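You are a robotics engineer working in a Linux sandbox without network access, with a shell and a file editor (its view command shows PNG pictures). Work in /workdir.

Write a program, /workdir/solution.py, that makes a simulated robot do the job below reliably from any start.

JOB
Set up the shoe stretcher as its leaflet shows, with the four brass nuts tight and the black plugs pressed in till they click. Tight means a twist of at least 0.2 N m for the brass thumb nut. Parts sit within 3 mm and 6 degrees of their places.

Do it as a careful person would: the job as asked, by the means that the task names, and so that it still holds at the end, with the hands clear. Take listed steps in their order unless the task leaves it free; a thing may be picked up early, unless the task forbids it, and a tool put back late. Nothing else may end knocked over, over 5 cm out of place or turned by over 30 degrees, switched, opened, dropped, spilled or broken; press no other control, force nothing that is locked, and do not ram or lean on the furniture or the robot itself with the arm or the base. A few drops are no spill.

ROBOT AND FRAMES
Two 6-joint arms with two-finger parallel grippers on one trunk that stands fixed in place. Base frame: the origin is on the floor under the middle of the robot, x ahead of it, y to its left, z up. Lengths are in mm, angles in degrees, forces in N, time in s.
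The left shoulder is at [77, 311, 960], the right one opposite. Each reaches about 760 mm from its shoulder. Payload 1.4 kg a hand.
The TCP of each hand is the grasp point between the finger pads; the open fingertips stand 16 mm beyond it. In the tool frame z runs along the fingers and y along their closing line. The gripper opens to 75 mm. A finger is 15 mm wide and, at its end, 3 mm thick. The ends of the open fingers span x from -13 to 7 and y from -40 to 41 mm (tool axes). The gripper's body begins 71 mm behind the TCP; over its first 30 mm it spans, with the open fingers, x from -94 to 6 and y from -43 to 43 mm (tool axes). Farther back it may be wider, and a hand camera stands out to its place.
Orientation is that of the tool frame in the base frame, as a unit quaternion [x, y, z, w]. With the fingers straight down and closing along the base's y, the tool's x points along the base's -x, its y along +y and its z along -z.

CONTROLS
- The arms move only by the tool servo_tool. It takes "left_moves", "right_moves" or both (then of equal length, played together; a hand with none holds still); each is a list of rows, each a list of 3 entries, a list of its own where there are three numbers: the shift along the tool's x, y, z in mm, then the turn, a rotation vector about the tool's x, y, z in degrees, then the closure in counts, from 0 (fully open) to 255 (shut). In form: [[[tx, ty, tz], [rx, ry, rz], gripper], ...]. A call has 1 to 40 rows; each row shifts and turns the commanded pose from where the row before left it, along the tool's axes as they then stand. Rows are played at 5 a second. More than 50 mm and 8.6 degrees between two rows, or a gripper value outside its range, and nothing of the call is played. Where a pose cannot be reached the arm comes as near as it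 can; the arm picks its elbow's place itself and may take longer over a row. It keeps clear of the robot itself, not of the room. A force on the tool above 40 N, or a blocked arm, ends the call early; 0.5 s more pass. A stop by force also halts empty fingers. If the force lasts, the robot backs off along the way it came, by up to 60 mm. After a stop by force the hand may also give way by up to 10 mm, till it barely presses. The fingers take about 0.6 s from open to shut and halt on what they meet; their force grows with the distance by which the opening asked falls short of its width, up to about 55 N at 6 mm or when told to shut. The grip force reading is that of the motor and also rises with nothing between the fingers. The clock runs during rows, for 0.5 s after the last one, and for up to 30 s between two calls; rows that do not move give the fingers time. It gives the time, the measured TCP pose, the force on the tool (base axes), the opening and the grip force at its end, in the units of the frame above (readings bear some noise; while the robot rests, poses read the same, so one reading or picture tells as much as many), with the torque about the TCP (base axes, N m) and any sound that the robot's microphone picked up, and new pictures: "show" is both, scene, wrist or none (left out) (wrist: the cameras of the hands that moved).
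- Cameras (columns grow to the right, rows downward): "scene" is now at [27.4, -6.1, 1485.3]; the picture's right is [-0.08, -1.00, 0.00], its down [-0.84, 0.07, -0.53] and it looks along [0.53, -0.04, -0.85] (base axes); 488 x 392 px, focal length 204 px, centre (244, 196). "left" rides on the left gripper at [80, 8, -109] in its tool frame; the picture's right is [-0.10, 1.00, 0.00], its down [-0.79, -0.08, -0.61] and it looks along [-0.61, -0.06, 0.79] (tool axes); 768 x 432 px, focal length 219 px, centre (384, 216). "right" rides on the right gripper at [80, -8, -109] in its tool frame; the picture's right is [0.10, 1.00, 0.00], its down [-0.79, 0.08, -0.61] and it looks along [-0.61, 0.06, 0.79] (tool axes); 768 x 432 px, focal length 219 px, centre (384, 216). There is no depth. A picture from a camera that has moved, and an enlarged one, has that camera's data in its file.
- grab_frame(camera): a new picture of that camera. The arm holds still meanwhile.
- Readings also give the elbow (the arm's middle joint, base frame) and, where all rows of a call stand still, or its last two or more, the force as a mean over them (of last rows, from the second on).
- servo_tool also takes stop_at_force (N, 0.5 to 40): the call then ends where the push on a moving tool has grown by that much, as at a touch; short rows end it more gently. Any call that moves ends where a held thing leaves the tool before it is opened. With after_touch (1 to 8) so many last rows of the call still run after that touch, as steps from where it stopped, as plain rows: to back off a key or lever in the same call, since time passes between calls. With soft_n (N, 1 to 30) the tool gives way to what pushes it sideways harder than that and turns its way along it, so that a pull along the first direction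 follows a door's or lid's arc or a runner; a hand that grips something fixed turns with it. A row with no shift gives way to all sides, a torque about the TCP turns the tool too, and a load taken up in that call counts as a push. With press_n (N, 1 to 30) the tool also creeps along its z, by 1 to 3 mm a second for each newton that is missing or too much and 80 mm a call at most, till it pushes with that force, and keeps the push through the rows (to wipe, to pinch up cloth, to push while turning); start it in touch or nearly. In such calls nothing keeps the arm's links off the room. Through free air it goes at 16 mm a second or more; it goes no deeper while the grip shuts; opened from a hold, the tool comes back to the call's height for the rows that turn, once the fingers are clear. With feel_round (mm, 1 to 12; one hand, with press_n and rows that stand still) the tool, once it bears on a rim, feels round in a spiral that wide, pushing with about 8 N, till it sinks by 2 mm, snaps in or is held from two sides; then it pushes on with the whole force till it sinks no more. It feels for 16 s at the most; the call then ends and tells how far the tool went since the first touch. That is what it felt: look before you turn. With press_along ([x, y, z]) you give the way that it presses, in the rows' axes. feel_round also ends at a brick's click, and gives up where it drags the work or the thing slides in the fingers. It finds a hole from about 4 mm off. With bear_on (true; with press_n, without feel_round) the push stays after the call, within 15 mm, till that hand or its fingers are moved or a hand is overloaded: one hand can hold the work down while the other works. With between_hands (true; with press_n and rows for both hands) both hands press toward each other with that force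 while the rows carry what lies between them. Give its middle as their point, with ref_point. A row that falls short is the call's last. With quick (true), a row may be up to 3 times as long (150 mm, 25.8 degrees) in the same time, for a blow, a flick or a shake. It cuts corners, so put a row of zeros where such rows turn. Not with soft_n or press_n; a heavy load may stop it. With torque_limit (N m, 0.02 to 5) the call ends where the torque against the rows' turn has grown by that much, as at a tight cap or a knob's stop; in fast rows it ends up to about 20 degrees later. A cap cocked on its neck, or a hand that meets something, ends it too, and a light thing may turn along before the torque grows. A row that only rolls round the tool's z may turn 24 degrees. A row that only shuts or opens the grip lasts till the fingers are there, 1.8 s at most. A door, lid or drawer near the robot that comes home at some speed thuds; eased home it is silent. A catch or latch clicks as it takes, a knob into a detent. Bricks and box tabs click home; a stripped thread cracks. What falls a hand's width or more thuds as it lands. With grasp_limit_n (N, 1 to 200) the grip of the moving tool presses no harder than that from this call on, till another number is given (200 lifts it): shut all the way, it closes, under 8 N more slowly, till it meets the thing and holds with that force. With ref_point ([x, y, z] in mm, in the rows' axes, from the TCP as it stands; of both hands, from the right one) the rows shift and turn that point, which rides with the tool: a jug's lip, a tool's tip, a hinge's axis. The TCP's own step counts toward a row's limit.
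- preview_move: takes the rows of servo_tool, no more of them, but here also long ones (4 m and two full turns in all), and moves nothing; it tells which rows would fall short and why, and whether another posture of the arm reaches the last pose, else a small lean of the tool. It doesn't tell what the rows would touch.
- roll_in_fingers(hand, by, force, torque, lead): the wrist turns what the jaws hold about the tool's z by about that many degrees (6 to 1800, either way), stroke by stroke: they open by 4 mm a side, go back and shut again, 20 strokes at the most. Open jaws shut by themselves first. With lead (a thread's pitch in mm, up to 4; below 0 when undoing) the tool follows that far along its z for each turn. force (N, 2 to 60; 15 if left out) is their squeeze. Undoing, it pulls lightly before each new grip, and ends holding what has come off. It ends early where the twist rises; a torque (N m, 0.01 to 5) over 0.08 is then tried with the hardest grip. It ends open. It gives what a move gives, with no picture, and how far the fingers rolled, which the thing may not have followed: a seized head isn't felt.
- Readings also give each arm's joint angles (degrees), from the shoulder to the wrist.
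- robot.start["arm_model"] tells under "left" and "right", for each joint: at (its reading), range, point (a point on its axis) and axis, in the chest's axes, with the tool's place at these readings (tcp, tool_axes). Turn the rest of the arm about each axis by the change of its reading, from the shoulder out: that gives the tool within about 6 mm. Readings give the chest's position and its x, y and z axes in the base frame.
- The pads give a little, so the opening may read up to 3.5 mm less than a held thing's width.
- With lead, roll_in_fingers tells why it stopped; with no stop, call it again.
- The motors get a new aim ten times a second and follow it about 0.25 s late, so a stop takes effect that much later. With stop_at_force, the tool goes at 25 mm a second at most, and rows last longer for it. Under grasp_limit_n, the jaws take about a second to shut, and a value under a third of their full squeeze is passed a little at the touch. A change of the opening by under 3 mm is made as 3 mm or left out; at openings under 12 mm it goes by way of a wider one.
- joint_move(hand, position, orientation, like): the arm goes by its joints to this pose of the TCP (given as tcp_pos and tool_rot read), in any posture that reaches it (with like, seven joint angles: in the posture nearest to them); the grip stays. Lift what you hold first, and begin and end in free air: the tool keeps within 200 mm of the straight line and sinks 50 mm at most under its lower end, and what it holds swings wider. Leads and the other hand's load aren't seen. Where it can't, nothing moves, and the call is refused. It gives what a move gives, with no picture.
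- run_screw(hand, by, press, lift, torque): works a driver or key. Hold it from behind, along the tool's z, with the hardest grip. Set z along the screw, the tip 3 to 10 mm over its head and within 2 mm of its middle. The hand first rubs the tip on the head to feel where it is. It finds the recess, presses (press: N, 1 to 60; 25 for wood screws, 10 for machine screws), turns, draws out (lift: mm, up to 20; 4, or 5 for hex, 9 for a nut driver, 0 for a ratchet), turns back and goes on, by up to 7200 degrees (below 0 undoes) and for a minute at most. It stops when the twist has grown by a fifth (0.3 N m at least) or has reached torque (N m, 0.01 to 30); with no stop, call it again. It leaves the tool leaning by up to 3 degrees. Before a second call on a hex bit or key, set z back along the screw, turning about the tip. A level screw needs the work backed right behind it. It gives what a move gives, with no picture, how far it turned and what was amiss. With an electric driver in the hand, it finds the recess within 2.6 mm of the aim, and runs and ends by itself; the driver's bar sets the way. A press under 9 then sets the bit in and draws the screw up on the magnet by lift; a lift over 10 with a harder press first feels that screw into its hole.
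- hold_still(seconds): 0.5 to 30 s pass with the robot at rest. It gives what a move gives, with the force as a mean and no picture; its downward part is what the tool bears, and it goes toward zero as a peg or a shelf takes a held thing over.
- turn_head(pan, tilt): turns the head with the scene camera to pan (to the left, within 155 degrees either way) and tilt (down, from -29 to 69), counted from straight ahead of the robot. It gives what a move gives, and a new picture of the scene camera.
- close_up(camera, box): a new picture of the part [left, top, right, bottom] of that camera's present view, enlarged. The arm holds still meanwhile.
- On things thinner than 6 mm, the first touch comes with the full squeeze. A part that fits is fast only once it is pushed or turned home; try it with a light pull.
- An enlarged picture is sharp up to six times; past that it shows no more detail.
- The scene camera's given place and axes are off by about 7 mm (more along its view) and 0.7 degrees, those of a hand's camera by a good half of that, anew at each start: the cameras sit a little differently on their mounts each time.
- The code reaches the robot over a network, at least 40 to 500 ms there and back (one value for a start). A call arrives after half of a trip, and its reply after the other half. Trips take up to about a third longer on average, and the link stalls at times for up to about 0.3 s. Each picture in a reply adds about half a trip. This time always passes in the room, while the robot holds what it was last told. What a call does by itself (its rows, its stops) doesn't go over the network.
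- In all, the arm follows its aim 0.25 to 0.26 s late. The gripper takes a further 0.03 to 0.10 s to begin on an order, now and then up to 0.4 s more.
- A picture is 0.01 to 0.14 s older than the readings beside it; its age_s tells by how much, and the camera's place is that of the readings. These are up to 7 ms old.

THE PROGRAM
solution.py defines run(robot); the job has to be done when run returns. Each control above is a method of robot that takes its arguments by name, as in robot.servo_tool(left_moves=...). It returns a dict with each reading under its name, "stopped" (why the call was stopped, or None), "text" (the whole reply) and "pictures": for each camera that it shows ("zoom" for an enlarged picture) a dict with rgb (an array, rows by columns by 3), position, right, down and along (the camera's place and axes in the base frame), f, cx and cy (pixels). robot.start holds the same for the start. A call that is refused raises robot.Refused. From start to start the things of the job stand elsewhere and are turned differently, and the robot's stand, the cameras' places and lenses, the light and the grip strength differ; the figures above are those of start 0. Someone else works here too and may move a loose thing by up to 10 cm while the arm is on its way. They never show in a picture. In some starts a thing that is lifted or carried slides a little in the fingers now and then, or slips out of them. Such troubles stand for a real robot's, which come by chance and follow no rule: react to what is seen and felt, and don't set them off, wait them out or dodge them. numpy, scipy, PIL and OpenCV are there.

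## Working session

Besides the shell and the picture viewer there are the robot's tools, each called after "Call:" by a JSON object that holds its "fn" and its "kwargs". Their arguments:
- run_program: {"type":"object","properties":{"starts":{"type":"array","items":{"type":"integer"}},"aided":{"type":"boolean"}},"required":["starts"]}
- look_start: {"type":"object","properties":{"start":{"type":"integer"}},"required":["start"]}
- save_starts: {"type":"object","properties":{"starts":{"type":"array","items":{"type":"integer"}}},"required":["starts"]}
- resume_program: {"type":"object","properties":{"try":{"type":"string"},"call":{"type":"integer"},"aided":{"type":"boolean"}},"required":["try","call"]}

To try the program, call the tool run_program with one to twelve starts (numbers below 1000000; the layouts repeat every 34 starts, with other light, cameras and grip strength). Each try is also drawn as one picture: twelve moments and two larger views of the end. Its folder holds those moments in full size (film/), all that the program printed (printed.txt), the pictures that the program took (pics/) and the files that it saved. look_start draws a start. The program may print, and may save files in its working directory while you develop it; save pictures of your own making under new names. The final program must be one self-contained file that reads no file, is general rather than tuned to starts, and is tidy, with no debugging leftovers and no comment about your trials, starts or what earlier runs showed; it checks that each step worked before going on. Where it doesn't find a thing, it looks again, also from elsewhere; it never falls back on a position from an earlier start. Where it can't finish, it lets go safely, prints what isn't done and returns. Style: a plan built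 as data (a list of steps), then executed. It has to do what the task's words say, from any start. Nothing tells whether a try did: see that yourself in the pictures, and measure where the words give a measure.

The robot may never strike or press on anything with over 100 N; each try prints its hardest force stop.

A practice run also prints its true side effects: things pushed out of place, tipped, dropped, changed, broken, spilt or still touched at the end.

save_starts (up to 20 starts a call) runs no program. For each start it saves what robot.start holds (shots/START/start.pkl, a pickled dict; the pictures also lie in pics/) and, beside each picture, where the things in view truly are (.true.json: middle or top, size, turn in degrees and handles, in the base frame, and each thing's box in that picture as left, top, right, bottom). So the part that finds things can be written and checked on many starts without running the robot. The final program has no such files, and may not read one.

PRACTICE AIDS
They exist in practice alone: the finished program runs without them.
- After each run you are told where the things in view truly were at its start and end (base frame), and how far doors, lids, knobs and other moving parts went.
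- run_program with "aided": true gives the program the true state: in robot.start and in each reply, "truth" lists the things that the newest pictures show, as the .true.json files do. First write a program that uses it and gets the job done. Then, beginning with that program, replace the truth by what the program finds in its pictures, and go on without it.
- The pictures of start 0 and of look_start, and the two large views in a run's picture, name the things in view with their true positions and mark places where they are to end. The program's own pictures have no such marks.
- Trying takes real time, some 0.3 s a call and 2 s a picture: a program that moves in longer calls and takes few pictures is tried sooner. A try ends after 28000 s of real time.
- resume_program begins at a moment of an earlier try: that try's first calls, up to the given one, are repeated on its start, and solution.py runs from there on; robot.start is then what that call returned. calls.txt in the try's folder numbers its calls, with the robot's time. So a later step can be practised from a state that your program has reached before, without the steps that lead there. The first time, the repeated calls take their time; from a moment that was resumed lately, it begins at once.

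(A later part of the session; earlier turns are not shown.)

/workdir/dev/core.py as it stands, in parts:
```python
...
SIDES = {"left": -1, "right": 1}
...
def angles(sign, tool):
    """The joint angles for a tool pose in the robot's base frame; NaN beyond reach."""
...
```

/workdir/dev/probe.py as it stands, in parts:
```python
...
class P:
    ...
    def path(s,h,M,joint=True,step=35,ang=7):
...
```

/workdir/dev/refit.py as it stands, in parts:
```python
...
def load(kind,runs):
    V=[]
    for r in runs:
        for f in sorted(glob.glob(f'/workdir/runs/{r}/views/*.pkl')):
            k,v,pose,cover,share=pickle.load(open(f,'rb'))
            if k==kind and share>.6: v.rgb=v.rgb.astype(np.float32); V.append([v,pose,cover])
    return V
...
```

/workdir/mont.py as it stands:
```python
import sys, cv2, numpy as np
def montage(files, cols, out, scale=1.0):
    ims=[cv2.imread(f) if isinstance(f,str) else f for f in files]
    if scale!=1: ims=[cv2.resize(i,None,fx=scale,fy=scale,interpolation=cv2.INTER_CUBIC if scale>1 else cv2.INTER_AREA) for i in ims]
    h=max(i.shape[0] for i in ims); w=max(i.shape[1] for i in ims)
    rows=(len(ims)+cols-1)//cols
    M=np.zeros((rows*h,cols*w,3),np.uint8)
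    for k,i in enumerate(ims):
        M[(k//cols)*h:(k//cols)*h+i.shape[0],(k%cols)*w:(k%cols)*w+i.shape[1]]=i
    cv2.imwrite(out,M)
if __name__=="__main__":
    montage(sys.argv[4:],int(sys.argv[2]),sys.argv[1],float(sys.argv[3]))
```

```bash
cd /workdir/runs; for s in 1 3 6 12; do echo "=== $s"; grep -v "CHECKPOINT\| plate " 050_start$s/notes.txt | awk '/STEP 5 /{f=1} f' | cut -c1-200 | head -60; done
```

```text
=== 1
95 STEP 5 fit the heel riser (right stretcher) True clock 196 cpu 1
95 route wedge left 0.89 None True
98 loose wedge 0.75 0.00 [ 0.1  1.6 -0. ]
98 route wedge left 0.89 None True
100 sink [-1.4  1.4 -1.5] [0. 0. 0.]
101 sink [-1.  1. -1.] [-1.1  0.  -0.8]
102 gripped 42.00 43.20
104 held wedge 0.92 1.00 [ 0.9  0.2  1.3 -0.1  0.1  0.4]
104 fit cost 16.79
108 held wedge 0.99 1.00 [ 0.2  0.1 -0.2  0.1  0.1  0.1]
110 peck [-4.1 -0.2 -0.1] [0. 0.] [0. 0. 0.] [-0.6  1.2  0.2] [ 4.7 -0.7  8.3]
112 peck [-1.8  2.  -1.6] [0. 0.] [-2.2 -0.1  0. ] [0.1 0.9 0.4] [5.8 0.6 8.3]
114 peck [-1.2  1.7 -0.4] [0. 0.] [-2.9  0.6  0. ] [0.3 1.4 0.7] [5.  0.9 8.7]
116 peck [-0.4  1.5 -0.1] [0. 0.] [-3.2  1.1  0. ] [0.2 1.  0.5] [1.5 1.2 6.1]
118 peck [ 1.6  1.7 -0.1] [ 0.  -0.5] [-3.3  1.5  0. ] [0.3 1.  0.5] [3.5 1.  7.5]
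121 held wedge 1.00 1.00 [-0.1  0.   0.1  0.1 -0.   0.1]
123 peck [-0.6  1.5 -1.6] [ 0.  -0.5] [-2.9  2.   0. ] [0.2 0.8 0.4] [2.1 1.6 6.6]
125 peck [-0.1 -0.  -8.3] [ 0.  -0.5] [-3.   2.5  0. ] [0.4 1.2 0.1] [0.2 0.2 2. ]
126 down 0 46.00 [-0.3 -0.7 40.8  0.2  0.8  0.1] [ 9.6 -1.7 -0.8]
127 down 0 38.60 [-0.3 -0.7 32.1  0.2  0.9  0.1] [-0.3  0.4  2.1]
128 down 0 3 [-0.8 -0.8  1.4  0.2  0.9  0. ] [0.7 1.  5.6]
131 fitted wedge 0.73 0.61 140.74 [-0.1 -1.   0.6 -0.2 -0.3 -0.3]
131 STEP 6 fit the spreader wedge (left stretcher) True clock 255 cpu 1
131 TROUBLE fit the spreader wedge (right stretcher) no way to grip the wedge was found
131 TROUBLE fit the spreader wedge (right stretcher) no way to grip the wedge was found
131 TROUBLE fit the spreader wedge (right stretcher) no way to grip the wedge was found
131 TROUBLE fit the spreader wedge (right stretcher) no way to grip the wedge was found
131 TROUBLE fit the spreader wedge (right stretcher) no way to grip the wedge was found
131 TROUBLE fit the spreader wedge (right stretcher) no way to grip the wedge was found
131 STEP 7 fit the spreader wedge (right stretcher) False clock 255 cpu 2
=== 3
109 STEP 5 fit the heel riser (right stretcher) True clock 236 cpu 2
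109 route wedge right 11.78 [ 35.  -60.6   0. ] None
113 loose wedge 0.83 0.00 [-0.3 -4.5 -0.4]
113 route wedge right 11.51 [ 35.  -60.6   0. ] None
116 sink [-1.6 -0.8 -0.3] [0. 0. 0.]
118 sink [-1.2 -0.2 -0.9] [-0.9  0.6 -0.2]
119 drag from [-1.   1.   3.1] [-3.   1.8  7.3]
120 dragged None [ 45.4 -73.4  -9.8] [-2.8  4.2  1.9]
121 route wedge right 1.77 None True
124 loose wedge 0.21 0.00 [  5.6  -3.4 -27.3]
124 TROUBLE fit the spreader wedge (left stretcher) the wedge is not where it was
145 route wedge left 11.43 [24.1 -6.5  0. ] None
149 loose wedge 0.88 0.00 [-0.3 -1.6 -0. ]
149 route wedge left 11.43 [24.1 -6.5  0. ] None
152 sink [-2.2 -0.9 -0.8] [0. 0. 0.]
154 sink [-0.4  0.1 -0.2] [-1.1  0.8 -0.5]
155 drag from [-1.1  1.   2.5] [0.3 0.1 9.4]
156 dragged None [ 34.6 -13.6  -5.7] [-4.1  0.5  1.9]
157 route wedge left 1.81 None True
160 loose wedge 0.05 0.00 [-3.   2.   0.9]
160 TROUBLE fit the spreader wedge (left stretcher) the wedge is not where it was
171 route wedge left 11.18 [ 21.7 -12.5   0. ] None
174 loose wedge 0.88 0.00 [-0.1 -1.6  0.1]
174 route wedge left 11.18 [ 21.7 -12.5   0. ] None
177 sink [-1.9 -0.9 -1. ] [0. 0. 0.]
179 sink [-0.3 -0.5 -0.9] [-0.9  0.7 -0.6]
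180 drag from [-1.2  1.1  2.5] [ 0.1 -1.3  9.3]
181 dragged None [ 32.5 -21.2  -8.3] [-2.4  3.7  2.1]
182 route wedge left 1.47 None True
185 loose wedge 0.04 0.00 [-5.   5.3 -5. ]
185 TROUBLE fit the spreader wedge (left stretcher) the wedge is not where it was
196 route wedge left 11.10 [ 21.7 -12.5   0. ] None
199 loose wedge 0.88 0.00 [ 0.  -1.4 -0.1]
199 route wedge left 11.18 [ 21.7 -12.5   0. ] None
202 sink [-1.7 -0.5 -1.7] [0. 0. 0.]
204 sink [ 0.1 -0.3  0. ] [-0.7  0.7 -0.9]
205 drag from [-1.7  0.5  2.6] [ 0.4 -1.4  9.1]
206 dragged None [ 32.2 -20.9  -7.7] [-2.5  3.4  1.7]
207 route wedge left 1.81 None True
210 loose wedge 0.06 0.00 [-4.  10.   5.3]
210 TROUBLE fit the spreader wedge (left stretcher) the wedge is not where it was
221 route wedge right 11.51 [ 35.  -60.6   0. ] None
224 loose wedge 0.66 0.00 [ 0.9 -0.6 -0.3]
224 route wedge right 11.51 [ 35.  -60.6   0. ] None
227 sink [-1.5 -0.9 -0.1] [0. 0. 0.]
228 drag from [-1.1  0.9  2.9] [-3.4  1.   6.7]
229 dragged None [ 44.9 -73.7 -10.2] [-2.8  4.2  1.7]
230 route wedge right 1.87 None True
233 loose wedge 0.06 0.00 [  3.3  -2.8 -16.9]
233 TROUBLE fit the spreader wedge (left stretcher) the wedge is not where it was
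254 route wedge right 11.51 [ 35.  -60.6   0. ] None
257 loose wedge 0.56 0.00 [ 0.7 -0.1 -0.4]
257 TROUBLE fit the spreader wedge (left stretcher) the wedge is not where it was
257 STEP 6 fit the spreader wedge (left stretcher) False clock 585 cpu 71
=== 6
95 STEP 5 fit the heel riser (right stretcher) True clock 192 cpu 1
95 route wedge right 1.86 None True
98 loose wedge 0.92 0.00 [ 1.2  0.3 -0.1]
98 route wedge right 1.86 None True
100 sink [ 1.1  2.3 -1.2] [0. 0. 0.]
101 sink [ 1.1  2.8 -1. ] [-1.4 -0.2 -0.7]
102 gripped 25.40 27.20
104 held wedge 0.93 1.00 [ 0.4 -0.2  0.1 -2.8 -0.1 -7.2]
104 fit cost 1.71
107 held wedge 0.98 1.00 [-0.1 -0.3  0.  -0.8  0.1 -0.4]
109 peck [-2.  -0.7 -0.8] [0. 0.] [0. 0. 0.] [-0.2  0.1  0.1] [0.5 1.3 5.7]
111 peck [-0.6  0.7 -5.7] [0. 0.] [-1.1 -0.4  0. ] [-0.  -0.1  0.1] [0.5 1.1 3.1]
112 down 0 46.00 [-0.6  0.6 44.2 -0.2  0.   0.1] [0.2 1.2 5.3]
113 down 1 46.00 [-0.6  0.1 31.4 -0.1  0.1 -0.1] [ 7.7 10.7 -0.7]
114 down 0 3 [-0.3  0.1  0.2 -0.2  0.1  0. ] [-0.3  0.8  5.2]
117 fitted wedge 0.72 0.46 128.61 [ 0.7  0.5  1.   0.  -0.6 -0.3]
117 STEP 6 fit the spreader wedge (left stretcher) True clock 239 cpu 2
117 route wedge left 8.47 None True
121 loose wedge 0.87 0.00 [-0.2  2.2  0.3]
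121 route wedge left 8.73 None True
122 travel missed [11.7 -2.   4.8  0.4  0.8 -0.8]
125 sink [-3.6  0.7 -8.4] [0. 0. 0.]
127 sink [-1.5 -1.2 -8. ] [-1.2  1.7 -2.2]
129 sink [ -4.7  -5.1 -23.2] [-1.9  1.7 -3.7]
=== 12
116 STEP 5 fit the heel riser (right stretcher) True clock 227 cpu 2
116 route wedge right 3.63 None True
119 loose wedge 0.87 0.00 [ 1.2 -0.8  0.1]
119 route wedge right 3.63 None True
121 sink [-0.6  1.6  1.3] [0. 0. 0.]
122 sink [ 0.1 -0.5 -0.6] [0.7 0.7 0.7]
123 gripped 25.50 27.20
125 held wedge 0.87 0.00 [ 0.6 -0.4  0.9 -0.  -1.3  0.9]
125 fit cost 1.50
128 held wedge 0.90 0.00 [ 0.   0.   0.2 -0.1 -0.1 -0.3]
130 peck [-1.2 -0.1 -5.2] [0. 0.] [0. 0. 0.] [-0.3  0.2 -0.1] [0.  1.4 2.3]
131 down 0 46.00 [-0.3  0.9 44.  -0.2  0.2 -0.1] [1.4 4.7 7.9]
132 down 1 46.00 [-2.1  0.2 26.1 -0.2  1.1  0.1] [10.8 11.1 -2.2]
133 down 0 3 [-0.5  0.2  0.6 -0.1  0.5  0.2] [0.  0.4 3.5]
136 fitted wedge 0.68 0.31 112.47 [ 1.1  0.2  1.6  0.  -0.1  0.9]
136 STEP 6 fit the spreader wedge (left stretcher) True clock 268 cpu 1
136 route wedge left 10.30 None False
140 loose wedge 0.14 0.00 [-1.8 -2.3  3.5]
140 TROUBLE fit the spreader wedge (right stretcher) the wedge is not where it was
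149 route wedge left 10.30 None False
151 travel missed [20.7  0.6 13.  -0.5  1.1 -0.7]
153    ! servo_tool stopped in row 8 (left hand): the force on the tool passed its limit at 40 N (the readings are from after the stop); the commanded pose is now the measured one
155 TROUBLE fit the spreader wedge (right stretcher) stopped in row 8 (left hand): the force on the tool passed its limit at 40 N (the readings are from after the stop); the commanded pose is now the 
155 route wedge left 10.30 None False
157    ! servo_tool stopped in row 11 (left hand): the force on the tool passed its limit at 40 N (the readings are from after the stop); the commanded pose is now the measured one
159 TROUBLE fit the spreader wedge (right stretcher) stopped in row 11 (left hand): the force on the tool passed its limit at 40 N (the readings are from after the stop); the commanded pose is now the
159 route wedge left 10.30 None False
161    ! servo_tool stopped in row 7 (left hand): the force on the tool passed its limit at 40 N (the readings are from after the stop); the commanded pose is now the measured one
163 TROUBLE fit the spreader wedge (right stretcher) stopped in row 7 (left hand): the force on the tool passed its limit at 40 N (the readings are from after the stop); the commanded pose is now the 
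163 route wedge left 10.30 None False
165    ! servo_tool stopped in row 9 (left hand): the force on the tool passed its limit at 40 N (the readings are from after the stop); the commanded pose is now the measured one
167 TROUBLE fit the spreader wedge (right stretcher) stopped in row 9 (left hand): the force on the tool passed its limit at 40 N (the readings are from after the stop); the commanded pose is now the 
167 route wedge left 10.30 None False
169    ! servo_tool stopped in row 8 (left hand): the force on the tool passed its limit at 40 N (the readings are from after the stop); the commanded pose is now the measured one
171 TROUBLE fit the spreader wedge (right stretcher) stopped in row 8 (left hand): the force on the tool passed its limit at 40 N (the readings are from after the stop); the commanded pose is now the 
171 STEP 7 fit the spreader wedge (right stretcher) False clock 332 cpu 3
```

```bash
cd /workdir/dev; cat lg.py; python3 lg.py 050_start6 118 129 left; python3 lg.py 050_start12 137 155 left; cd ../runs;  grep -n "route plug\|drag\|TROUBLE\|missed" 050_start13/notes.txt | cut -c1-150; for s in 7 14 15; do echo == $s; grep -B3 -A3 "drag from" 050_start$s/notes.txt | cut -c1-150; done
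```

```text
import sys,pickle; sys.path.insert(0,'/workdir/dev')
from core import *
np.set_printoptions(precision=1,suppress=True,linewidth=220)
run,a,b,h=sys.argv[1],int(sys.argv[2]),int(sys.argv[3]),sys.argv[4]
for l in pickle.load(open(f'/workdir/runs/{run}/log.pkl','rb')):
    if a<=l['n']<=b and h+'_tcp_pos' in l:
        print(l['n'],l['call'][:5],len(l['kw'].get(h+'_moves',())),'tcp',np.array(l[h+'_tcp_pos']),'cmd',l['cmd'][h][:3,3],'q',l['q'][h],'F',np.array(l[h+'_force']),'gap',l[h+'_finger_gap'],(l['stopped'] or '')[:60],l.get('heard',''))
118 servo 4 tcp [ 163.7  490.3 1013.4] cmd [ 162.6  486.8 1014.6] q [-60.4 -10.7 105.7  75.4  91.3  -0.4] F [1.8 1.4 0.4] gap 41.9  
119 servo 0 tcp [ 163.5  490.1 1013.4] cmd [ 162.6  486.8 1014.6] q [-60.4 -10.7 105.8  75.5  91.3  -0.4] F [0.7 0.4 0.6] gap 41.9  
120 servo 32 tcp [709.7 260.  873.2] cmd [707.6 257.8 863.1] q [ -2.7  75.   20.   43.8  56.1 -36.7] F [-5.9  0.2  0.6] gap 41.9  
122 servo 6 tcp [711.6 255.4 800.7] cmd [711.8 252.9 789.9] q [ -2.2  80.   25.4  35.   56.8 -35.4] F [1.9 0.9 1.3] gap 41.9  
123 joint 0 tcp [711.7 256.4 801. ] cmd [711.6 255.4 800.7] q [ -2.3  79.9  25.5  34.8  56.8 -35.5] F [ 0.1 -0.1  0.9] gap 41.9  
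124 servo 5 tcp [716.5 255.5 819.8] cmd [722.6 250.9 839.3] q [ -2.2  79.5  22.8  36.5  56.8 -35.5] F [ 8.9  0.8 -1.3] gap 41.9  
125 servo 10 tcp [712.8 255.8 778.9] cmd [710.9 252.1 764.5] q [ -2.1  81.1  28.1  30.7  57.3 -35.4] F [3.3 1.4 2.2] gap 41.9  
126 servo 5 tcp [720.5 251.6 817.2] cmd [708.6 243.9 792.9] q [ -1.9  80.3  22.4  34.9  56.7 -35.1] F [-4.1  0.8  1.5] gap 41.9  
127 servo 8 tcp [713.3 252.9 779.4] cmd [712.3 250.2 766.7] q [ -1.9  81.7  26.9  31.4  57.3 -35.2] F [-11.7   0.2   3.1] gap 41.9  
128 servo 5 tcp [717.  251.4 808.4] cmd [709.5 244.4 793.2] q [ -1.9  81.4  21.6  36.   56.7 -35.2] F [-8.9 -0.2  1. ] gap 41.9  
129 servo 6 tcp [708.  252.3 763.9] cmd [713.1 250.2 768.1] q [ -1.8  83.   27.   31.5  57.3 -35.1] F [ 3.1  1.7 -1.8] gap 41.9  
137 servo 4 tcp [ 171.   490.9 1020.7] cmd [ 170.4  488.8 1021.5] q [-60.2 -10.8 104.1  75.8  89.4  -0.4] F [ 0.2 -0.7 -0.3] gap 53.9  
138 servo 0 tcp [ 171.1  490.9 1020.9] cmd [ 170.4  488.8 1021.5] q [-60.2 -10.8 104.   75.8  89.4  -0.4] F [-0.9 -0.8 -1.4] gap 53.9  
139 servo 33 tcp [747.2 438.2 861.6] cmd [748.3 437.4 854.4] q [-11.3  75.1  27.4  21.8  91.2   3. ] F [-11.5  -2.6   1.5] gap 53.9  
141 servo 34 tcp [ 170.5  489.9 1015.9] cmd [ 167.7  483.9 1014.6] q [-59.5 -10.8 105.3  75.1  90.1  -0.9] F [2.2 2.9 1.9] gap 53.9  
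142 turn_ 0 tcp [ 170.5  489.8 1015.8] cmd [ 167.7  483.9 1014.6] q [-59.5 -10.8 105.3  75.1  90.1  -0.9] F [3.5 1.7 2.4] gap 53.9  
150 servo 4 tcp [ 170.2  489.5 1015.6] cmd [ 167.7  483.9 1014.6] q [-59.6 -10.8 105.4  75.1  90.1  -0.9] F [2.6 3.3 2.2] gap 53.9  
151 servo 33 tcp [744.  437.8 841.3] cmd [748.3 437.4 854.4] q [-11.2  77.2  26.5  22.5  91.4   2.6] F [-10.8  -1.9  -0.5] gap 53.9  
152 joint 0 tcp [729.6 435.5 802.8] cmd [744.  437.8 841.3] q [-11.3  79.1  28.2  23.8  91.3   2.6] F [-0.2 -0.2 -1.7] gap 53.9  
153 servo 8 tcp [723.7 434.6 819.8] cmd [754.5 437.5 907.1] q [-11.4  75.5  31.3  25.   90.8   1.9] F [-3.3 -0.2 -1.2] gap 53.9 stopped in row 8 (left hand): the force on the tool passed i 
154 joint 0 tcp [715.8 433.3 793.4] cmd [723.7 434.6 819.8] q [-11.4  78.2  30.1  26.5  90.9   1.9] F [14.3  1.6 -2.4] gap 53.9  
155 joint 0 tcp [718.  433.9 797.9] cmd [723.7 434.6 819.8] q [-11.4  77.8  30.3  26.   90.9   1.9] F [12.8  2.7 -0.9] gap 53.9  
159:231 TROUBLE fit the inner toe half (right stretcher) the right inner toe was missed
162:234 TROUBLE fit the inner toe half (right stretcher) the right inner toe is not where it was
216:317 route plug left 5.36 None False
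218:321 route plug left 5.36 None False
227:332 route plug left 2.10 None True
229:335 route plug left 2.10 None True
260:376 route plug right 6.79 None False
262:380 route plug right 6.80 None False
271:391 route plug right 2.10 None True
273:394 route plug right 2.10 None True
301:431 route plug left 7.26 None False
303:435 route plug left 7.26 None False
312:446 route plug left 2.10 None True
314:449 route plug left 2.10 None True
340:481 route plug right 15.67 [-70.   0.   0.] None
342:485 route plug right 14.81 [-45.   0.   0.] None
351:503 TROUBLE stand a plug in the outer toe half (right stretcher) the hand did not get to its place
352:505 route plug right 14.81 [-45.   0.   0.] None
354:508 route plug right 14.82 [-45.   0.   0.] None
363:525 TROUBLE stand a plug in the outer toe half (right stretcher) the hand did not get to its place
364:526 route plug right 14.82 [-45.   0.   0.] None
366:529 route plug right 15.52 [-135.2   36.2    0. ] None
368:533 drag from [ 2.8 -0.5  6. ] [-2.7  0.1  4.1]
369:534 dragged None [-140.3   34.3  -10.9] [ 7.5 -0.8 -1.9]
370:535 route plug right 5.86 None False
372:538 TROUBLE stand a plug in the outer toe half (right stretcher) the plug is not where it was
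373:549 route plug right 10.30 None False
375:552 route plug right 10.30 None False
389:573 route plug right 2.10 None True
391:576 route plug right 2.10 None True
422:614 travel missed [13.3  1.6  6.8 -0.5  0.9  0.6]
429:626 TROUBLE fit the instep block (left stretcher) stopped in row 8 (left hand): the held thing left the tool; the commanded pose is now the measur
443:657 TROUBLE fit the instep block (left stretcher) stopped in row 14 (left hand): the held thing left the tool; the commanded pose is now the measu
717:1069 TROUBLE slip a nut over the heel post (right stretcher) the nut is not on its seat
718:1093 TROUBLE slip a nut over the heel post (right stretcher) no nut was found
719:1117 TROUBLE slip a nut over the heel post (right stretcher) no nut was found
720:1141 TROUBLE slip a nut over the heel post (right stretcher) no nut was found
721:1165 TROUBLE slip a nut over the heel post (right stretcher) no nut was found
722:1189 TROUBLE slip a nut over the heel post (right stretcher) no nut was found
== 7
91 loose heel riser 0.90 0.00 [-0.1 -0.2  0. ]
91 route heel riser right 10.10 [-6.5 24.1  0. ] None
94 sink [-0.1 -0.5  2.4] [0. 0. 0.]
95 drag from [-0.1 -0.9  2.2] [ 0.6 -0.5  5.4]
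96 dragged None [-6.1 26.  -0.3] [ -3.8 -10.8   4. ]
97 route heel riser left 0.65 None True
101 loose heel riser 0.91 0.00 [ 2.6 -1.3  0.3]
== 14
70 loose heel riser 0.94 0.00 [ 0.9 -1.4  0. ]
70 route heel riser left 11.98 [39.  22.5  0. ] None
73 sink [-0.8  1.2 -0.4] [0. 0. 0.]
74 drag from [-1.7  1.3  1.7] [1.  0.5 7.9]
75 dragged None [39.1 20.9  0.2] [-5.5 -0.9  5.3]
76 route heel riser left 5.00 None True
79 loose heel riser 0.96 0.00 [-0.3 -1.9  0.3]
== 15
75 loose heel riser 1.00 0.00 [-1.7  1.5 -0.3]
75 route heel riser right 10.10 [ 0. 25.  0.] None
78 sink [0.2 0.1 1.8] [0. 0. 0.]
79 drag from [0.4 0.6 1.7] [1.  1.  4.5]
80 dragged None [ 3.6 29.7 -0.1] [ -6.  -10.2   3.8]
81 route heel riser right 1.06 None True
84 loose heel riser 1.00 0.00 [ 1.7 -0.9  0.3]
```

```bash
cd /workdir/dev; cat > lq.py <<'E'
import sys,pickle; sys.path.insert(0,'/workdir/dev')
from core import *
np.set_printoptions(precision=1,suppress=True,linewidth=220,sign=" ")
run,a,b,h=sys.argv[1],int(sys.argv[2]),int(sys.argv[3]),sys.argv[4]
for l in pickle.load(open(f'/workdir/runs/{run}/log.pkl','rb')):
    if a<=l['n']<=b and h+'_tcp_pos' in l:
        qc=angles(SIDES[h],l['cmd'][h])
        print(l['n'],l['call'][:5],len(l['kw'].get(h+'_moves',())),'t %.1f'%l['clock'],'z %.0f'%l[h+'_tcp_pos'][2],'q',l['q'][h][:4],'cmd-q',(qc-l['q'][h]),'F',np.array(l[h+'_force']),(l['stopped'] or '')[:30],[x for x in l['text'].split("\n") if x.split(":")[0] not in l][:2])
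E
python3 lq.py 050_start6 120 129 left; python3 lq.py 050_start12 139 162 left;  python3 lq.py 050_start13 483 504 right; python3 lq.py 050_start13 612 622 left; sed -n '340,372p' ../runs/050_start13/notes.txt | cut -c1-120
```

```text
120 servo 32 t 255.6 z 873 q [-2.7 75.  20.  43.8] cmd-q [-0.  -0.5  3.2 -1.9 -1.  -0.7] F [-5.9  0.2  0.6]  []
122 servo 6 t 258.0 z 801 q [-2.2 80.  25.4 35. ] cmd-q [ 0.4  1.2 -0.2 -0.8  1.1  0.7] F [ 1.9  0.9  1.3]  []
123 joint 0 t 258.8 z 801 q [-2.3 79.9 25.5 34.8] cmd-q [ 0.1 -0.   0.   0.   0.1  0.1] F [ 0.1 -0.1  0.9]  []
124 servo 5 t 260.5 z 820 q [-2.2 79.5 22.8 36.5] cmd-q [ 0.4 -2.7  2.4 -2.3  0.1  0. ] F [ 8.9  0.8 -1.3]  []
125 servo 10 t 263.1 z 779 q [-2.1 81.1 28.1 30.7] cmd-q [ 0.5  0.9  1.1 -1.5  0.7  0. ] F [ 3.3  1.4  2.2]  []
126 servo 5 t 264.8 z 817 q [-1.9 80.3 22.4 34.9] cmd-q [ 0.4  2.1 -0.4  1.8 -0.8  0.7] F [-4.1  0.8  1.5]  []
127 servo 8 t 267.0 z 779 q [-1.9 81.7 26.9 31.4] cmd-q [ 0.4  1.2  0.  -0.8  0.8 -0.1] F [-11.7   0.2   3.1]  []
128 servo 5 t 268.6 z 808 q [-1.9 81.4 21.6 36. ] cmd-q [ 0.4  2.4 -2.3  2.3 -0.8 -0.1] F [-8.9 -0.2  1. ]  []
129 servo 6 t 270.4 z 764 q [-1.8 83.  27.  31.5] cmd-q [ 0.4  0.6 -1.8  0.1  0.8 -0.2] F [ 3.1  1.7 -1.8]  []
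139 servo 33 t 285.1 z 862 q [-11.3  75.1  27.4  21.8] cmd-q [ 0.3  2.4 -3.5  1.6  0.7 -0.3] F [-11.5  -2.6   1.5]  []
141 servo 34 t 292.7 z 1016 q [-59.5 -10.8 105.3  75.1] cmd-q [-0.8 -0.3  0.5  1.  -1.1  0.1] F [ 2.2  2.9  1.9]  []
142 turn_ 0 t 293.8 z 1016 q [-59.5 -10.8 105.3  75.1] cmd-q [-0.8 -0.3  0.5  1.  -1.1  0.1] F [ 3.5  1.7  2.4]  []
150 servo 4 t 297.2 z 1016 q [-59.6 -10.8 105.4  75.1] cmd-q [-0.7 -0.3  0.4  1.  -1.1  0.1] F [ 2.6  3.3  2.2]  []
151 servo 33 t 304.8 z 841 q [-11.2  77.2  26.5  22.5] cmd-q [ 0.2  0.3 -2.6  1.   0.5  0.1] F [-10.8  -1.9  -0.5]  []
152 joint 0 t 305.6 z 803 q [-11.3  79.1  28.2  23.8] cmd-q [ 0.1 -1.9 -1.8 -1.3  0.2  0. ] F [-0.2 -0.2 -1.7]  []
153 servo 8 t 307.8 z 820 q [-11.4  75.5  31.3  25. ] cmd-q [ 0.1 -2.4 -7.4 -1.6 -0.9 -0.8] F [-3.3 -0.2 -1.2] stopped in row 8 (left hand):  []
154 joint 0 t 308.6 z 793 q [-11.4  78.2  30.1  26.5] cmd-q [ 0.  -2.8  1.3 -1.5 -0.1  0.1] F [14.3  1.6 -2.4]  []
155 joint 0 t 309.4 z 798 q [-11.4  77.8  30.3  26. ] cmd-q [ 0.  -2.3  1.1 -1.  -0.1  0.1] F [12.8  2.7 -0.9]  []
156 servo 4 t 311.0 z 795 q [-11.4  77.8  30.8  25.9] cmd-q [ 0.  -2.3  0.6 -0.9 -0.1  0. ] F [12.6  3.7 -2.4]  []
157 servo 11 t 314.2 z 854 q [-11.3  73.5  30.2  24.1] cmd-q [ 0.3 -0.4 -6.3 -0.6 -0.  -0.1] F [ 9.8  1.6  0.2] stopped in row 11 (left hand): []
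158 joint 0 t 314.9 z 839 q [-11.3  75.3  29.1  24.5] cmd-q [ 0.  -2.   1.4 -0.7  0.  -0. ] F [11.   2.1 -1. ]  []
159 joint 0 t 315.7 z 836 q [-11.3  75.3  29.5  24.6] cmd-q [ 0.  -2.   1.  -0.8 -0.   0. ] F [11.7  2.9 -1.5]  []
160 servo 4 t 317.3 z 836 q [-11.3  75.3  29.5  24.6] cmd-q [ 0.  -2.   1.  -0.8 -0.   0. ] F [10.1  2.5 -1.3]  []
161 servo 7 t 319.9 z 802 q [-11.3  77.7  29.8  26.1] cmd-q [ 0.1 -0.2 -5.9 -0.2 -0.  -0. ] F [10.6  2.2 -0.8] stopped in row 7 (left hand):  []
162 joint 0 t 320.7 z 804 q [-11.4  78.2  28.8  25.7] cmd-q [ 0.1 -0.4  0.7  0.6  0.1  0. ] F [ 8.7  1.3 -0.3]  []
483 servo 0 t 1016.2 z 1013 q [-60.1 -11.1 106.1  75.2] cmd-q [-0.1 -0.1 -0.3  0.9  0.8  0.5] F [ 0.  -1.  -0.2]  []
484 servo 35 t 1024.0 z 798 q [ 4.7 75.5 53.1 -7.9] cmd-q [-0.2  2.  -1.8 -1.  -0.9 -0.9] F [-10.3  -1.5   3. ]  []
486 servo 5 t 1026.7 z 799 q [ 4.7 75.5 53.  -8.1] cmd-q [-0.2  2.  -1.8 -0.9 -0.9 -0.8] F [-11.7  -0.5   3.7]  []
487 servo 5 t 1028.4 z 780 q [ 4.  77.6 52.4 -8.7] cmd-q [-0.4  1.9 -1.6 -1.8 -1.1 -0.2] F [-11.   -0.3   3.7]  []
488 servo 2 t 1029.5 z 782 q [ 3.9 77.6 52.2 -9. ] cmd-q [-0.4  1.9 -1.5 -1.6 -1.1 -1. ] F [-12.9  -0.3   3.6]  []
489 servo 6 t 1031.4 z 774 q [  3.9  80.1  50.5 -11.4] cmd-q [-0.4  2.2 -1.2 -0.5 -0.3 -1. ] F [-12.   -0.6   5.9]  []
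490 servo 3 t 1032.7 z 790 q [ 3.9 77.7 51.5 -9.7] cmd-q [-0.5 -2.5  1.2  1.3 -0.1 -0.8] F [12.4  1.8 -4.4]  []
491 servo 7 t 1034.8 z 774 q [  3.9  80.3  50.8 -12.2] cmd-q [-0.4  2.2 -1.2 -0.1 -0.1 -0.1] F [-11.1  -0.5   5.4]  []
492 servo 3 t 1036.1 z 790 q [ 3.7 77.9 51.  -9.7] cmd-q [-0.3 -2.7  2.   1.  -1.  -0.1] F [10.4  1.1 -4.9]  []
493 servo 8 t 1038.4 z 773 q [  3.7  80.4  50.7 -12.5] cmd-q [-0.4  2.1 -0.8 -0.1 -1.2 -0.1] F [-11.6  -1.2   5.1]  []
494 servo 3 t 1039.7 z 788 q [  3.7  77.6  52.3 -10.6] cmd-q [-0.3 -2.4  1.   1.6 -1.2 -0.1] F [11.   0.6 -4.8]  []
495 servo 7 t 1041.8 z 773 q [  3.7  80.5  50.9 -13.1] cmd-q [-0.3  2.  -0.7  0.2 -1.1 -0. ] F [-11.6  -0.4   6.2]  []
496 servo 3 t 1043.0 z 787 q [  3.8  77.6  52.5 -10.8] cmd-q [-0.1 -2.4  1.2  1.5 -0.3  0.1] F [12.3  0.5 -5.5]  []
497 servo 7 t 1045.1 z 773 q [  3.8  80.7  50.6 -13.2] cmd-q [ 0.   1.8 -0.1 -0.   1.   0.1] F [-12.2  -1.2   4.2]  []
498 servo 3 t 1046.4 z 783 q [  3.9  78.   52.7 -11.4] cmd-q [-0.1 -2.9  1.5  1.7  0.2  0.1] F [12.  0. -5.]  []
499 servo 7 t 1048.5 z 774 q [  4.   80.2  51.7 -13.9] cmd-q [-0.1  2.2 -0.7  0.3 -1.1  0.1] F [-11.6  -0.8   5. ]  []
500 servo 3 t 1049.8 z 784 q [  3.8  77.7  53.2 -11.6] cmd-q [-0.1 -2.7  1.3  1.7 -1.1  0.1] F [11.4  1.3 -4.4]  []
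501 servo 7 t 1051.9 z 774 q [  3.9  79.7  52.7 -14.4] cmd-q [-0.1  2.5 -1.4  0.6 -0.2  0.2] F [-10.8  -1.8   5.7]  []
502 servo 3 t 1053.3 z 786 q [  3.8  77.3  53.9 -11.9] cmd-q [ 0.  -2.3  0.7  2.   1.   0.1] F [11.   0.7 -4. ]  []
503 servo 7 t 1055.4 z 774 q [  3.9  80.   52.4 -14.5] cmd-q [-0.1  2.2 -1.   0.7  0.1  0.1] F [-12.3  -1.5   5.5]  []
504 servo 0 t 1057.1 z 774 q [  3.9  80.   52.3 -14.5] cmd-q [-0.1  2.2 -1.   0.7  0.1  0.1] F [-11.4  -0.3   5.2]  []
612 servo 32 t 1280.8 z 890 q [-2.9 71.1 26.8 32.1] cmd-q [ 0.2  0.8  0.5 -0.3  1.   0.6] F [-11.5  -0.6  -0.1]  []
614 servo 7 t 1283.3 z 794 q [-2.9 76.9 35.7 20. ] cmd-q [-0.1  0.1  1.5 -1.4  0.7  0.1] F [ 5.8  0.9  0.8]  []
615 joint 0 t 1284.2 z 792 q [-2.9 76.8 36.2 19.9] cmd-q [ 0.  -0.  -0.2 -0.  -0.   0.1] F [ 5.1  0.4  0. ]  []
616 servo 7 t 1286.3 z 803 q [-3.  76.2 35.4 20.4] cmd-q [ 0.1  0.8  1.7 -1.7 -0.6  0.8] F [ 4.8  0.5  1.7]  []
617 servo 6 t 1288.2 z 786 q [-2.8 77.2 37.3 17.6] cmd-q [ 0.2  1.7  0.6 -1.6  0.7  0.1] F [-6.1  0.5  2.4]  []
618 servo 4 t 1289.7 z 826 q [-2.7 75.6 32.4 21.9] cmd-q [ 0.3 -2.2  1.3  0.3 -1.   0.2] F [ 1.2  0.8 -3. ]  []
619 servo 10 t 1292.3 z 783 q [-2.8 77.7 36.5 18.5] cmd-q [ 0.1  1.8 -0.4 -1.4  0.8  0.2] F [-8.   0.7  3. ]  []
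620 servo 5 t 1294.0 z 828 q [-2.8 75.7 31.7 22.9] cmd-q [-0.  -1.5  0.1  0.3 -0.1  0.2] F [-7.1 -0.2 -2.9]  []
621 servo 10 t 1296.7 z 787 q [-2.7 78.1 34.9 19.5] cmd-q [ 0.2  2.1 -0.5 -1.3 -0.1  0.2] F [-5.9  0.2  2.7]  []
622 servo 6 t 1298.6 z 767 q [-2.9 81.7 32.5 17.6] cmd-q [-0.1  1.  -0.1 -1.5 -0.1  0.2] F [-9.6 -1.   1.8]  []
481 route plug right 15.67 [-70.   0.   0.] None
485 loose plug 1.00 0.00 [-0.4 -3.2 26.8]
485 route plug right 14.81 [-45.   0.   0.] None
489 sink [ 1.4 -1.5  5.1] [0. 0. 0.]
491 sink [ 0.8 -1.8  4.3] [0.7 0.9 2.2]
493 sink [-1.1 -1.8  4. ] [1.3 1.3 3.7]
495 sink [-1.2 -2.1  4. ] [1.9 1.1 4.9]
497 sink [-1.  -2.9  3.8] [2.6 0.8 6. ]
499 sink [-0.6 -1.4  4.4] [3.5 0.7 7. ]
501 sink [-0.  -0.2  4.7] [3.9 0.6 7. ]
503 sink [-0.1 -0.9  4.3] [4.  0.6 7. ]
503 TROUBLE stand a plug in the outer toe half (right stretcher) the hand did not get to its place
505 route plug right 14.81 [-45.   0.   0.] None
508 loose plug 1.00 0.00 [ 0.1 -5.  -3.4]
508 route plug right 14.82 [-45.   0.   0.] None
511 sink [ 1.2 -1.5  5. ] [4.3 0.6 7. ]
513 sink [1.1 0.1 3.9] [4.6 1.  7. ]
515 sink [ 0.5 -0.6  3.5] [4.6 1.3 7. ]
517 sink [-0.  -0.3  4.6] [4.7 1.5 7. ]
519 sink [-0.5 -0.3  4.6] [4.8 1.5 7. ]
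521 sink [-0.7 -0.4  4.9] [4.9 1.4 7. ]
523 sink [-0.6  0.6  5.3] [5.1 1.2 7. ]
525 sink [-0.9  0.3  5.7] [4.9 1.  7. ]
525 TROUBLE stand a plug in the outer toe half (right stretcher) the hand did not get to its place
526 route plug right 14.82 [-45.   0.   0.] None
529 loose plug 0.97 30.00 [ -8.8 -10.5 -40.5]
529 route plug right 15.52 [-135.2   36.2    0. ] None
532 sink [-0.6  0.3  0.1] [4.9 0.7 7. ]
533 drag from [ 2.8 -0.5  6. ] [-2.7  0.1  4.1]
534 dragged None [-140.3   34.3  -10.9] [ 7.5 -0.8 -1.9]
535 route plug right 5.86 None False
538 loose plug 0.00 30.00 [0. 0. 0.]
538 TROUBLE stand a plug in the outer toe half (right stretcher) the plug is not where it was
```

```bash
cd /workdir/runs; grep -v "CHECKPOINT" 050_start15/notes.txt | awk '/STEP 8 /{f=1} f' | cut -c1-170 | head -50; echo; grep -v "CHECKPOINT" 050_start13/notes.txt | awk '/STEP 30 /{f=1} f' | cut -c1-170 | head -40; echo;  grep -v "CHECKPOINT" 050_start14/notes.txt | awk '/STEP 30 /{f=1} f' | cut -c1-170 | head -8;  grep -v "CHECKPOINT" 050_start7/notes.txt | awk '/STEP 19 /{f=1} f' | cut -c1-170 | head -12
```

```text
169 STEP 8 fit the inner toe half (left stretcher) True clock 358 cpu 1
169 route right inner toe right 6.93 None False
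172 loose right inner toe 0.98 0.00 [0.7 1.7 0.8]
172 route right inner toe right 6.93 None False
174 sink [ 2.  -0.9 -0.3] [0. 0. 0.]
175 sink [0.3 0.9 0.2] [ 1.2 -0.4 -0.1]
176 gripped 42.10 43.81
178 held right inner toe 0.97 0.98 [-0.6  1.4 -1.9  6.   0.1  1.9]
178 fit cost 0.24
178 set down 0.28 3.25 [  62. -192.  -20.]
180 laid [ 2.8 -0.7  3.   0.4  0.9 -0.2] [0.2 0.8 5.1]
182 route right inner toe right 0.47 None True
185 loose right inner toe 0.98 0.00 [-0.1 -2.  -0.5]
185 route right inner toe right 0.47 None True
188 sink [ 0.2  0.1 -0.1] [ 1.2 -0.1 -0.1]
189 sink [-0.7  0.2 -0.5] [ 1.3 -0.1 -0.1]
190 gripped 41.30 41.47
192 held right inner toe 0.91 1.00 [-1.1 -0.3  0.1  0.7 -0.2  0.1]
192 fit cost 0.23
194 plate 0.76 0.59 398.82 [ 1.7  1.1 -0.3  0.   0.1 -0.2]
195 held right inner toe 0.96 0.95 [-0.2 -0.   0.3 -1.4  0.2  0.1]
197 peck [-3.7 -0.  -2.9] [0. 0.] [ 1.1  0.1 -0.3] [-0.   1.1  0.1] [5.  2.4 8. ]
198 down 0 10.60 [-3.9 -0.2 13.9  0.  -2.7  0.1] [8.2 3.7 1.3]
199 down 1 10.60 [ 6.2 11.8  8.4  2.1 -5.4 -0.6] [-9.1 -3.8  3.6]
200 down 0 10.60 [ 6.5 12.2 10.8  2.  -5.2 -0.5] [-8.  -1.1  2.3]
201 down 1 10.60 [ 2.2 17.4 -0.9  0.9 -2.6  1.6] [-9.6 -4.   1.7]
204 fitted right inner toe 0.05 0.20 15.02 [-0.2 -0.   1.5  0.6 -0.4 -1.2]
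204 fitted right inner toe 0.06 0.22 17.98 [ 0.9 -0.3 11.2  0.6  0.8 -0.2]
204 fitted right inner toe 0.08 0.35 25.36 [-0.3 -0.5 16.9  0.5 -0.2  0.5]
204 fitted right inner toe 0.06 0.24 18.17 [ 0.4 -0.6 29.   0.6 -0.6 -1.8]
204 fitted right inner toe 0.11 0.47 32.06 [ 0.4 -0.6 40.1  1.2  0.7 -0.1]
204 fitted right inner toe 0.03 0.10 7.46 [ 0.  -0.5 47.6  0.6 -0.2 -0.1]
206 fitted right inner toe 0.06 0.18 26.23 [ 0.4  1.   2.4 -1.  -0.2 -1.7]
206 fitted right inner toe 0.06 0.18 26.15 [ 0.6  0.8  9.  -1.5  0.8 -1.8]
206 fitted right inner toe 0.08 0.27 33.01 [ 1.   0.6 18.3 -1.8  0.6 -1.8]
206 fitted right inner toe 0.08 0.29 32.88 [ 0.1  0.  23.1 -1.1  2.3 -1.4]
206 fitted right inner toe 0.05 0.22 20.23 [-0.8  1.  33.  -0.9 -0.4 -1.9]
206 fitted right inner toe 0.03 0.13 11.44 [ 0.7  0.9 47.  -1.2  0.5 -1.8]
206 TROUBLE fit the inner toe half (right stretcher) the right inner toe is not on its seat
235 TROUBLE fit the inner toe half (right stretcher) no right inner toe was found
264 TROUBLE fit the inner toe half (right stretcher) no right inner toe was found
293 TROUBLE fit the inner toe half (right stretcher) no right inner toe was found
322 TROUBLE fit the inner toe half (right stretcher) no right inner toe was found
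351 TROUBLE fit the inner toe half (right stretcher) no right inner toe was found
351 STEP 9 fit the inner toe half (right stretcher) False clock 753 cpu 26

1035 STEP 30 tighten the heel nut (left stretcher) True clock 2498 cpu 1
1035 route nut left 1.64 None True
1038 loose nut 0.96 0.00 [ 0.5 -2.3 -0. ]
1038 route nut left 1.49 None True
1040 sink [-0.1 -4.1 -1.3] [0. 0. 0.]
1042 sink [ 0.1 -1.9 -4. ] [-2.2  0.1 -0.7]
1044 sink [-0.5  2.4  2. ] [-2.9  0.  -2.1]
1045 sink [-0.3 -0.9 -1.7] [-2.2  0.2 -1.6]
1047 sink [-0.4  5.8  5.1] [-2.4  0.3 -2.1]
1049 sink [-0.2 -2.3 -1.9] [-1.2  0.4 -0.9]
1051 sink [ 0.5  2.4 -1.1] [-1.9  0.5 -1.4]
1053 sink [ 0.1 -0.9 -2. ] [-1.2  0.3 -1.7]
1054 touched 26.40
1055 gripped 25.70 27.00
1057 held nut 1.00 1.00 [-1.2  0.2 -1.3 -0.  -0.4 -0. ]
1057 fit cost 0.74
1059 plate 0.96 0.70 466.77 [-1.3 -0.3  0.7 -0.1 -0.1  0.1]
1060 held nut 0.79 1.00 [ 1.1  0.1 -2.  -0.6  1.5 -0.3]
1062 peck [-0.3  3.1 -3.5] [0. 0.] [0. 0. 0.] [-0.5  0.8 -0.1] [-1.7  2.9  3.7]
1063 down 0 3 [-1.6 -2.3  5.1 -0.4  0.8 -0. ] [-4.8  8.4  4.5]
1064 down 1 3 [-2.4 -9.3 -0.5 -1.  -0.8  0.8] [-4.7  8.9  3.6]
1067 fitted nut 0.34 0.75 29.39 [-0.1 -0.4  0.6  0.4 -0.1  0. ]
1067 fitted nut 0.35 0.75 30.57 [-0.5 -0.5  6.3  0.5 -0.5  0. ]
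1067 fitted nut 0.25 0.50 21.53 [-0.1 -0.4 13.8  0.4 -0.  -0. ]
1067 fitted nut 0.25 0.44 22.20 [ 0.6 -0.  29.6  0.   0.5  0. ]
1067 fitted nut 0.38 0.19 35.50 [ 0.3  0.2 37.  -0.1  0.4 -0. ]
1067 fitted nut 0.45 0.25 45.35 [ 0.2  0.1 47.1 -0.1  0.2 -0. ]
1069 fitted nut 0.21 0.56 24.22 [ 0.1 -0.1  0.1  0.1  0.   0. ]
1069 fitted nut 0.23 0.37 26.16 [-0.   0.3  8.3 -0.2 -0.1 -0. ]
1069 fitted nut 0.23 0.50 25.97 [-0.3 -0.1 20.4  0.  -0.3 -0. ]
1069 fitted nut 0.28 0.50 31.73 [-0.  -0.6 26.9  0.7 -0.   0. ]
1069 fitted nut 0.29 0.62 32.68 [ 0.5  0.  32.4  0.1  0.6  0. ]
1069 fitted nut 0.33 0.44 37.79 [-0.7  0.2 51.2  0.  -0.6 -0. ]
1069 TROUBLE slip a nut over the heel post (right stretcher) the nut is not on its seat
1093 TROUBLE slip a nut over the heel post (right stretcher) no nut was found
1117 TROUBLE slip a nut over the heel post (right stretcher) no nut was found
1141 TROUBLE slip a nut over the heel post (right stretcher) no nut was found
1165 TROUBLE slip a nut over the heel post (right stretcher) no nut was found
1189 TROUBLE slip a nut over the heel post (right stretcher) no nut was found
1189 STEP 31 slip a nut over the heel post (right stretcher) False clock 2824 cpu 8

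838 STEP 30 tighten the heel nut (left stretcher) True clock 2206 cpu 0
838 route nut right 21.65 [ 49.5 -49.5   0. ] None
842 loose nut 0.49 0.00 [ 0.1 -0.4  0. ]
842 TROUBLE slip a nut over the heel post (right stretcher) the nut is not where it was
867 TROUBLE slip a nut over the heel post (right stretcher) no nut was found
892 TROUBLE slip a nut over the heel post (right stretcher) no nut was found
917 TROUBLE slip a nut over the heel post (right stretcher) no nut was found
942 TROUBLE slip a nut over the heel post (right stretcher) no nut was found
508 STEP 19 press the outer plug till it clicks (right stretcher) True clock 1020 cpu 0
508 route nut left 3.07 None True
512 loose nut 0.27 0.00 [ 0.5  1.2 -0. ]
512 TROUBLE move the nuts that the blocks would shut in the nut is not where it was
528 route nut left 2.47 None True
531 loose nut 0.48 0.00 [ 0.2 -1.9 -0. ]
531 TROUBLE move the nuts that the blocks would shut in the nut is not where it was
546 route nut right 3.27 None True
549 loose nut 0.00 0.00 [-0.  0.  0.]
549 TROUBLE move the nuts that the blocks would shut in the nut is not where it was
575 route nut left 3.07 None True
578 loose nut 0.47 0.00 [ 0.3 -1.7  0. ]
```

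```bash
cd /workdir/runs; sed -n '420,450p' 050_start13/notes.txt | cut -c1-170; cd ..; python3 mont.py v/m.png 3 .65 runs/050_start7/ov/0512.jpg runs/050_start7/ov/0531.jpg runs/050_start7/ov/0549.jpg runs/050_start14/ov/0842.jpg runs/050_start12/ov/0140.jpg runs/050_start3/ov/0257.jpg
```

```text
613 loose instep block 1.00 0.00 [4.4 0.6 0.4]
613 route instep block left 3.24 None True
614 travel missed [13.3  1.6  6.8 -0.5  0.9  0.6]
617 sink [-1.6  2.7 -3.2] [0. 0. 0.]
619 sink [-3.6  1.8 -6.2] [-1.6  0.8 -1.8]
621 sink [-1.9  0.3 -2. ] [-3.   0.6 -3.2]
622 sink [ 1.8 -1.9 -1.2] [-3.5  0.4 -3.8]
623 gripped 57.00 58.40
624    ! servo_tool stopped in row 8 (left hand): the held thing left the tool; the commanded pose is now the measured one
626 TROUBLE fit the instep block (left stretcher) stopped in row 8 (left hand): the held thing left the tool; the commanded pose is now the measured one
639 route instep block left 1.74 None True
642 loose instep block 0.96 0.00 [ 0.   0.2 -0.7]
642 route instep block left 1.74 None True
644 sink [-4.6 -0.9 -3.9] [0. 0. 0.]
646 sink [ 1.7 -0.4  5.1] [-2.2 -0.7 -2.2]
648 sink [ 0.4 -0.1  0.5] [-1.6 -0.8 -0.7]
649 sink [-1.4 -0.2 -2.6] [-1.5 -0.8 -0.6]
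651 sink [1.3 0.3 1.3] [-1.9 -0.9 -1.4]
652 gripped 57.00 58.40
654 held instep block 0.55 0.00 [-0.5  0.5 -1.5  0.  -1.3  0. ]
654 held instep block 0.58 0.00 [ 0.4  0.7 -4.1  0.4 -2.9  0.2]
654 set down 0.87 0.87 [114. 364.  60.]
655    ! servo_tool stopped in row 14 (left hand): the held thing left the tool; the commanded pose is now the measured one
657 TROUBLE fit the instep block (left stretcher) stopped in row 14 (left hand): the held thing left the tool; the commanded pose is now the measured one
669 route instep block left 0.81 None True
672 loose instep block 1.00 0.00 [0.  0.2 0.1]
672 route instep block left 0.81 None True
674 sink [0.3 1.  1.5] [0. 0. 0.]
675 sink [1.  0.4 1.3] [-0.3  0.5  0.9]
676 gripped 57.00 58.40
678 held instep block 0.87 1.00 [-0.4  0.2 -0.3  0.1 -0.7 -0.5]
```

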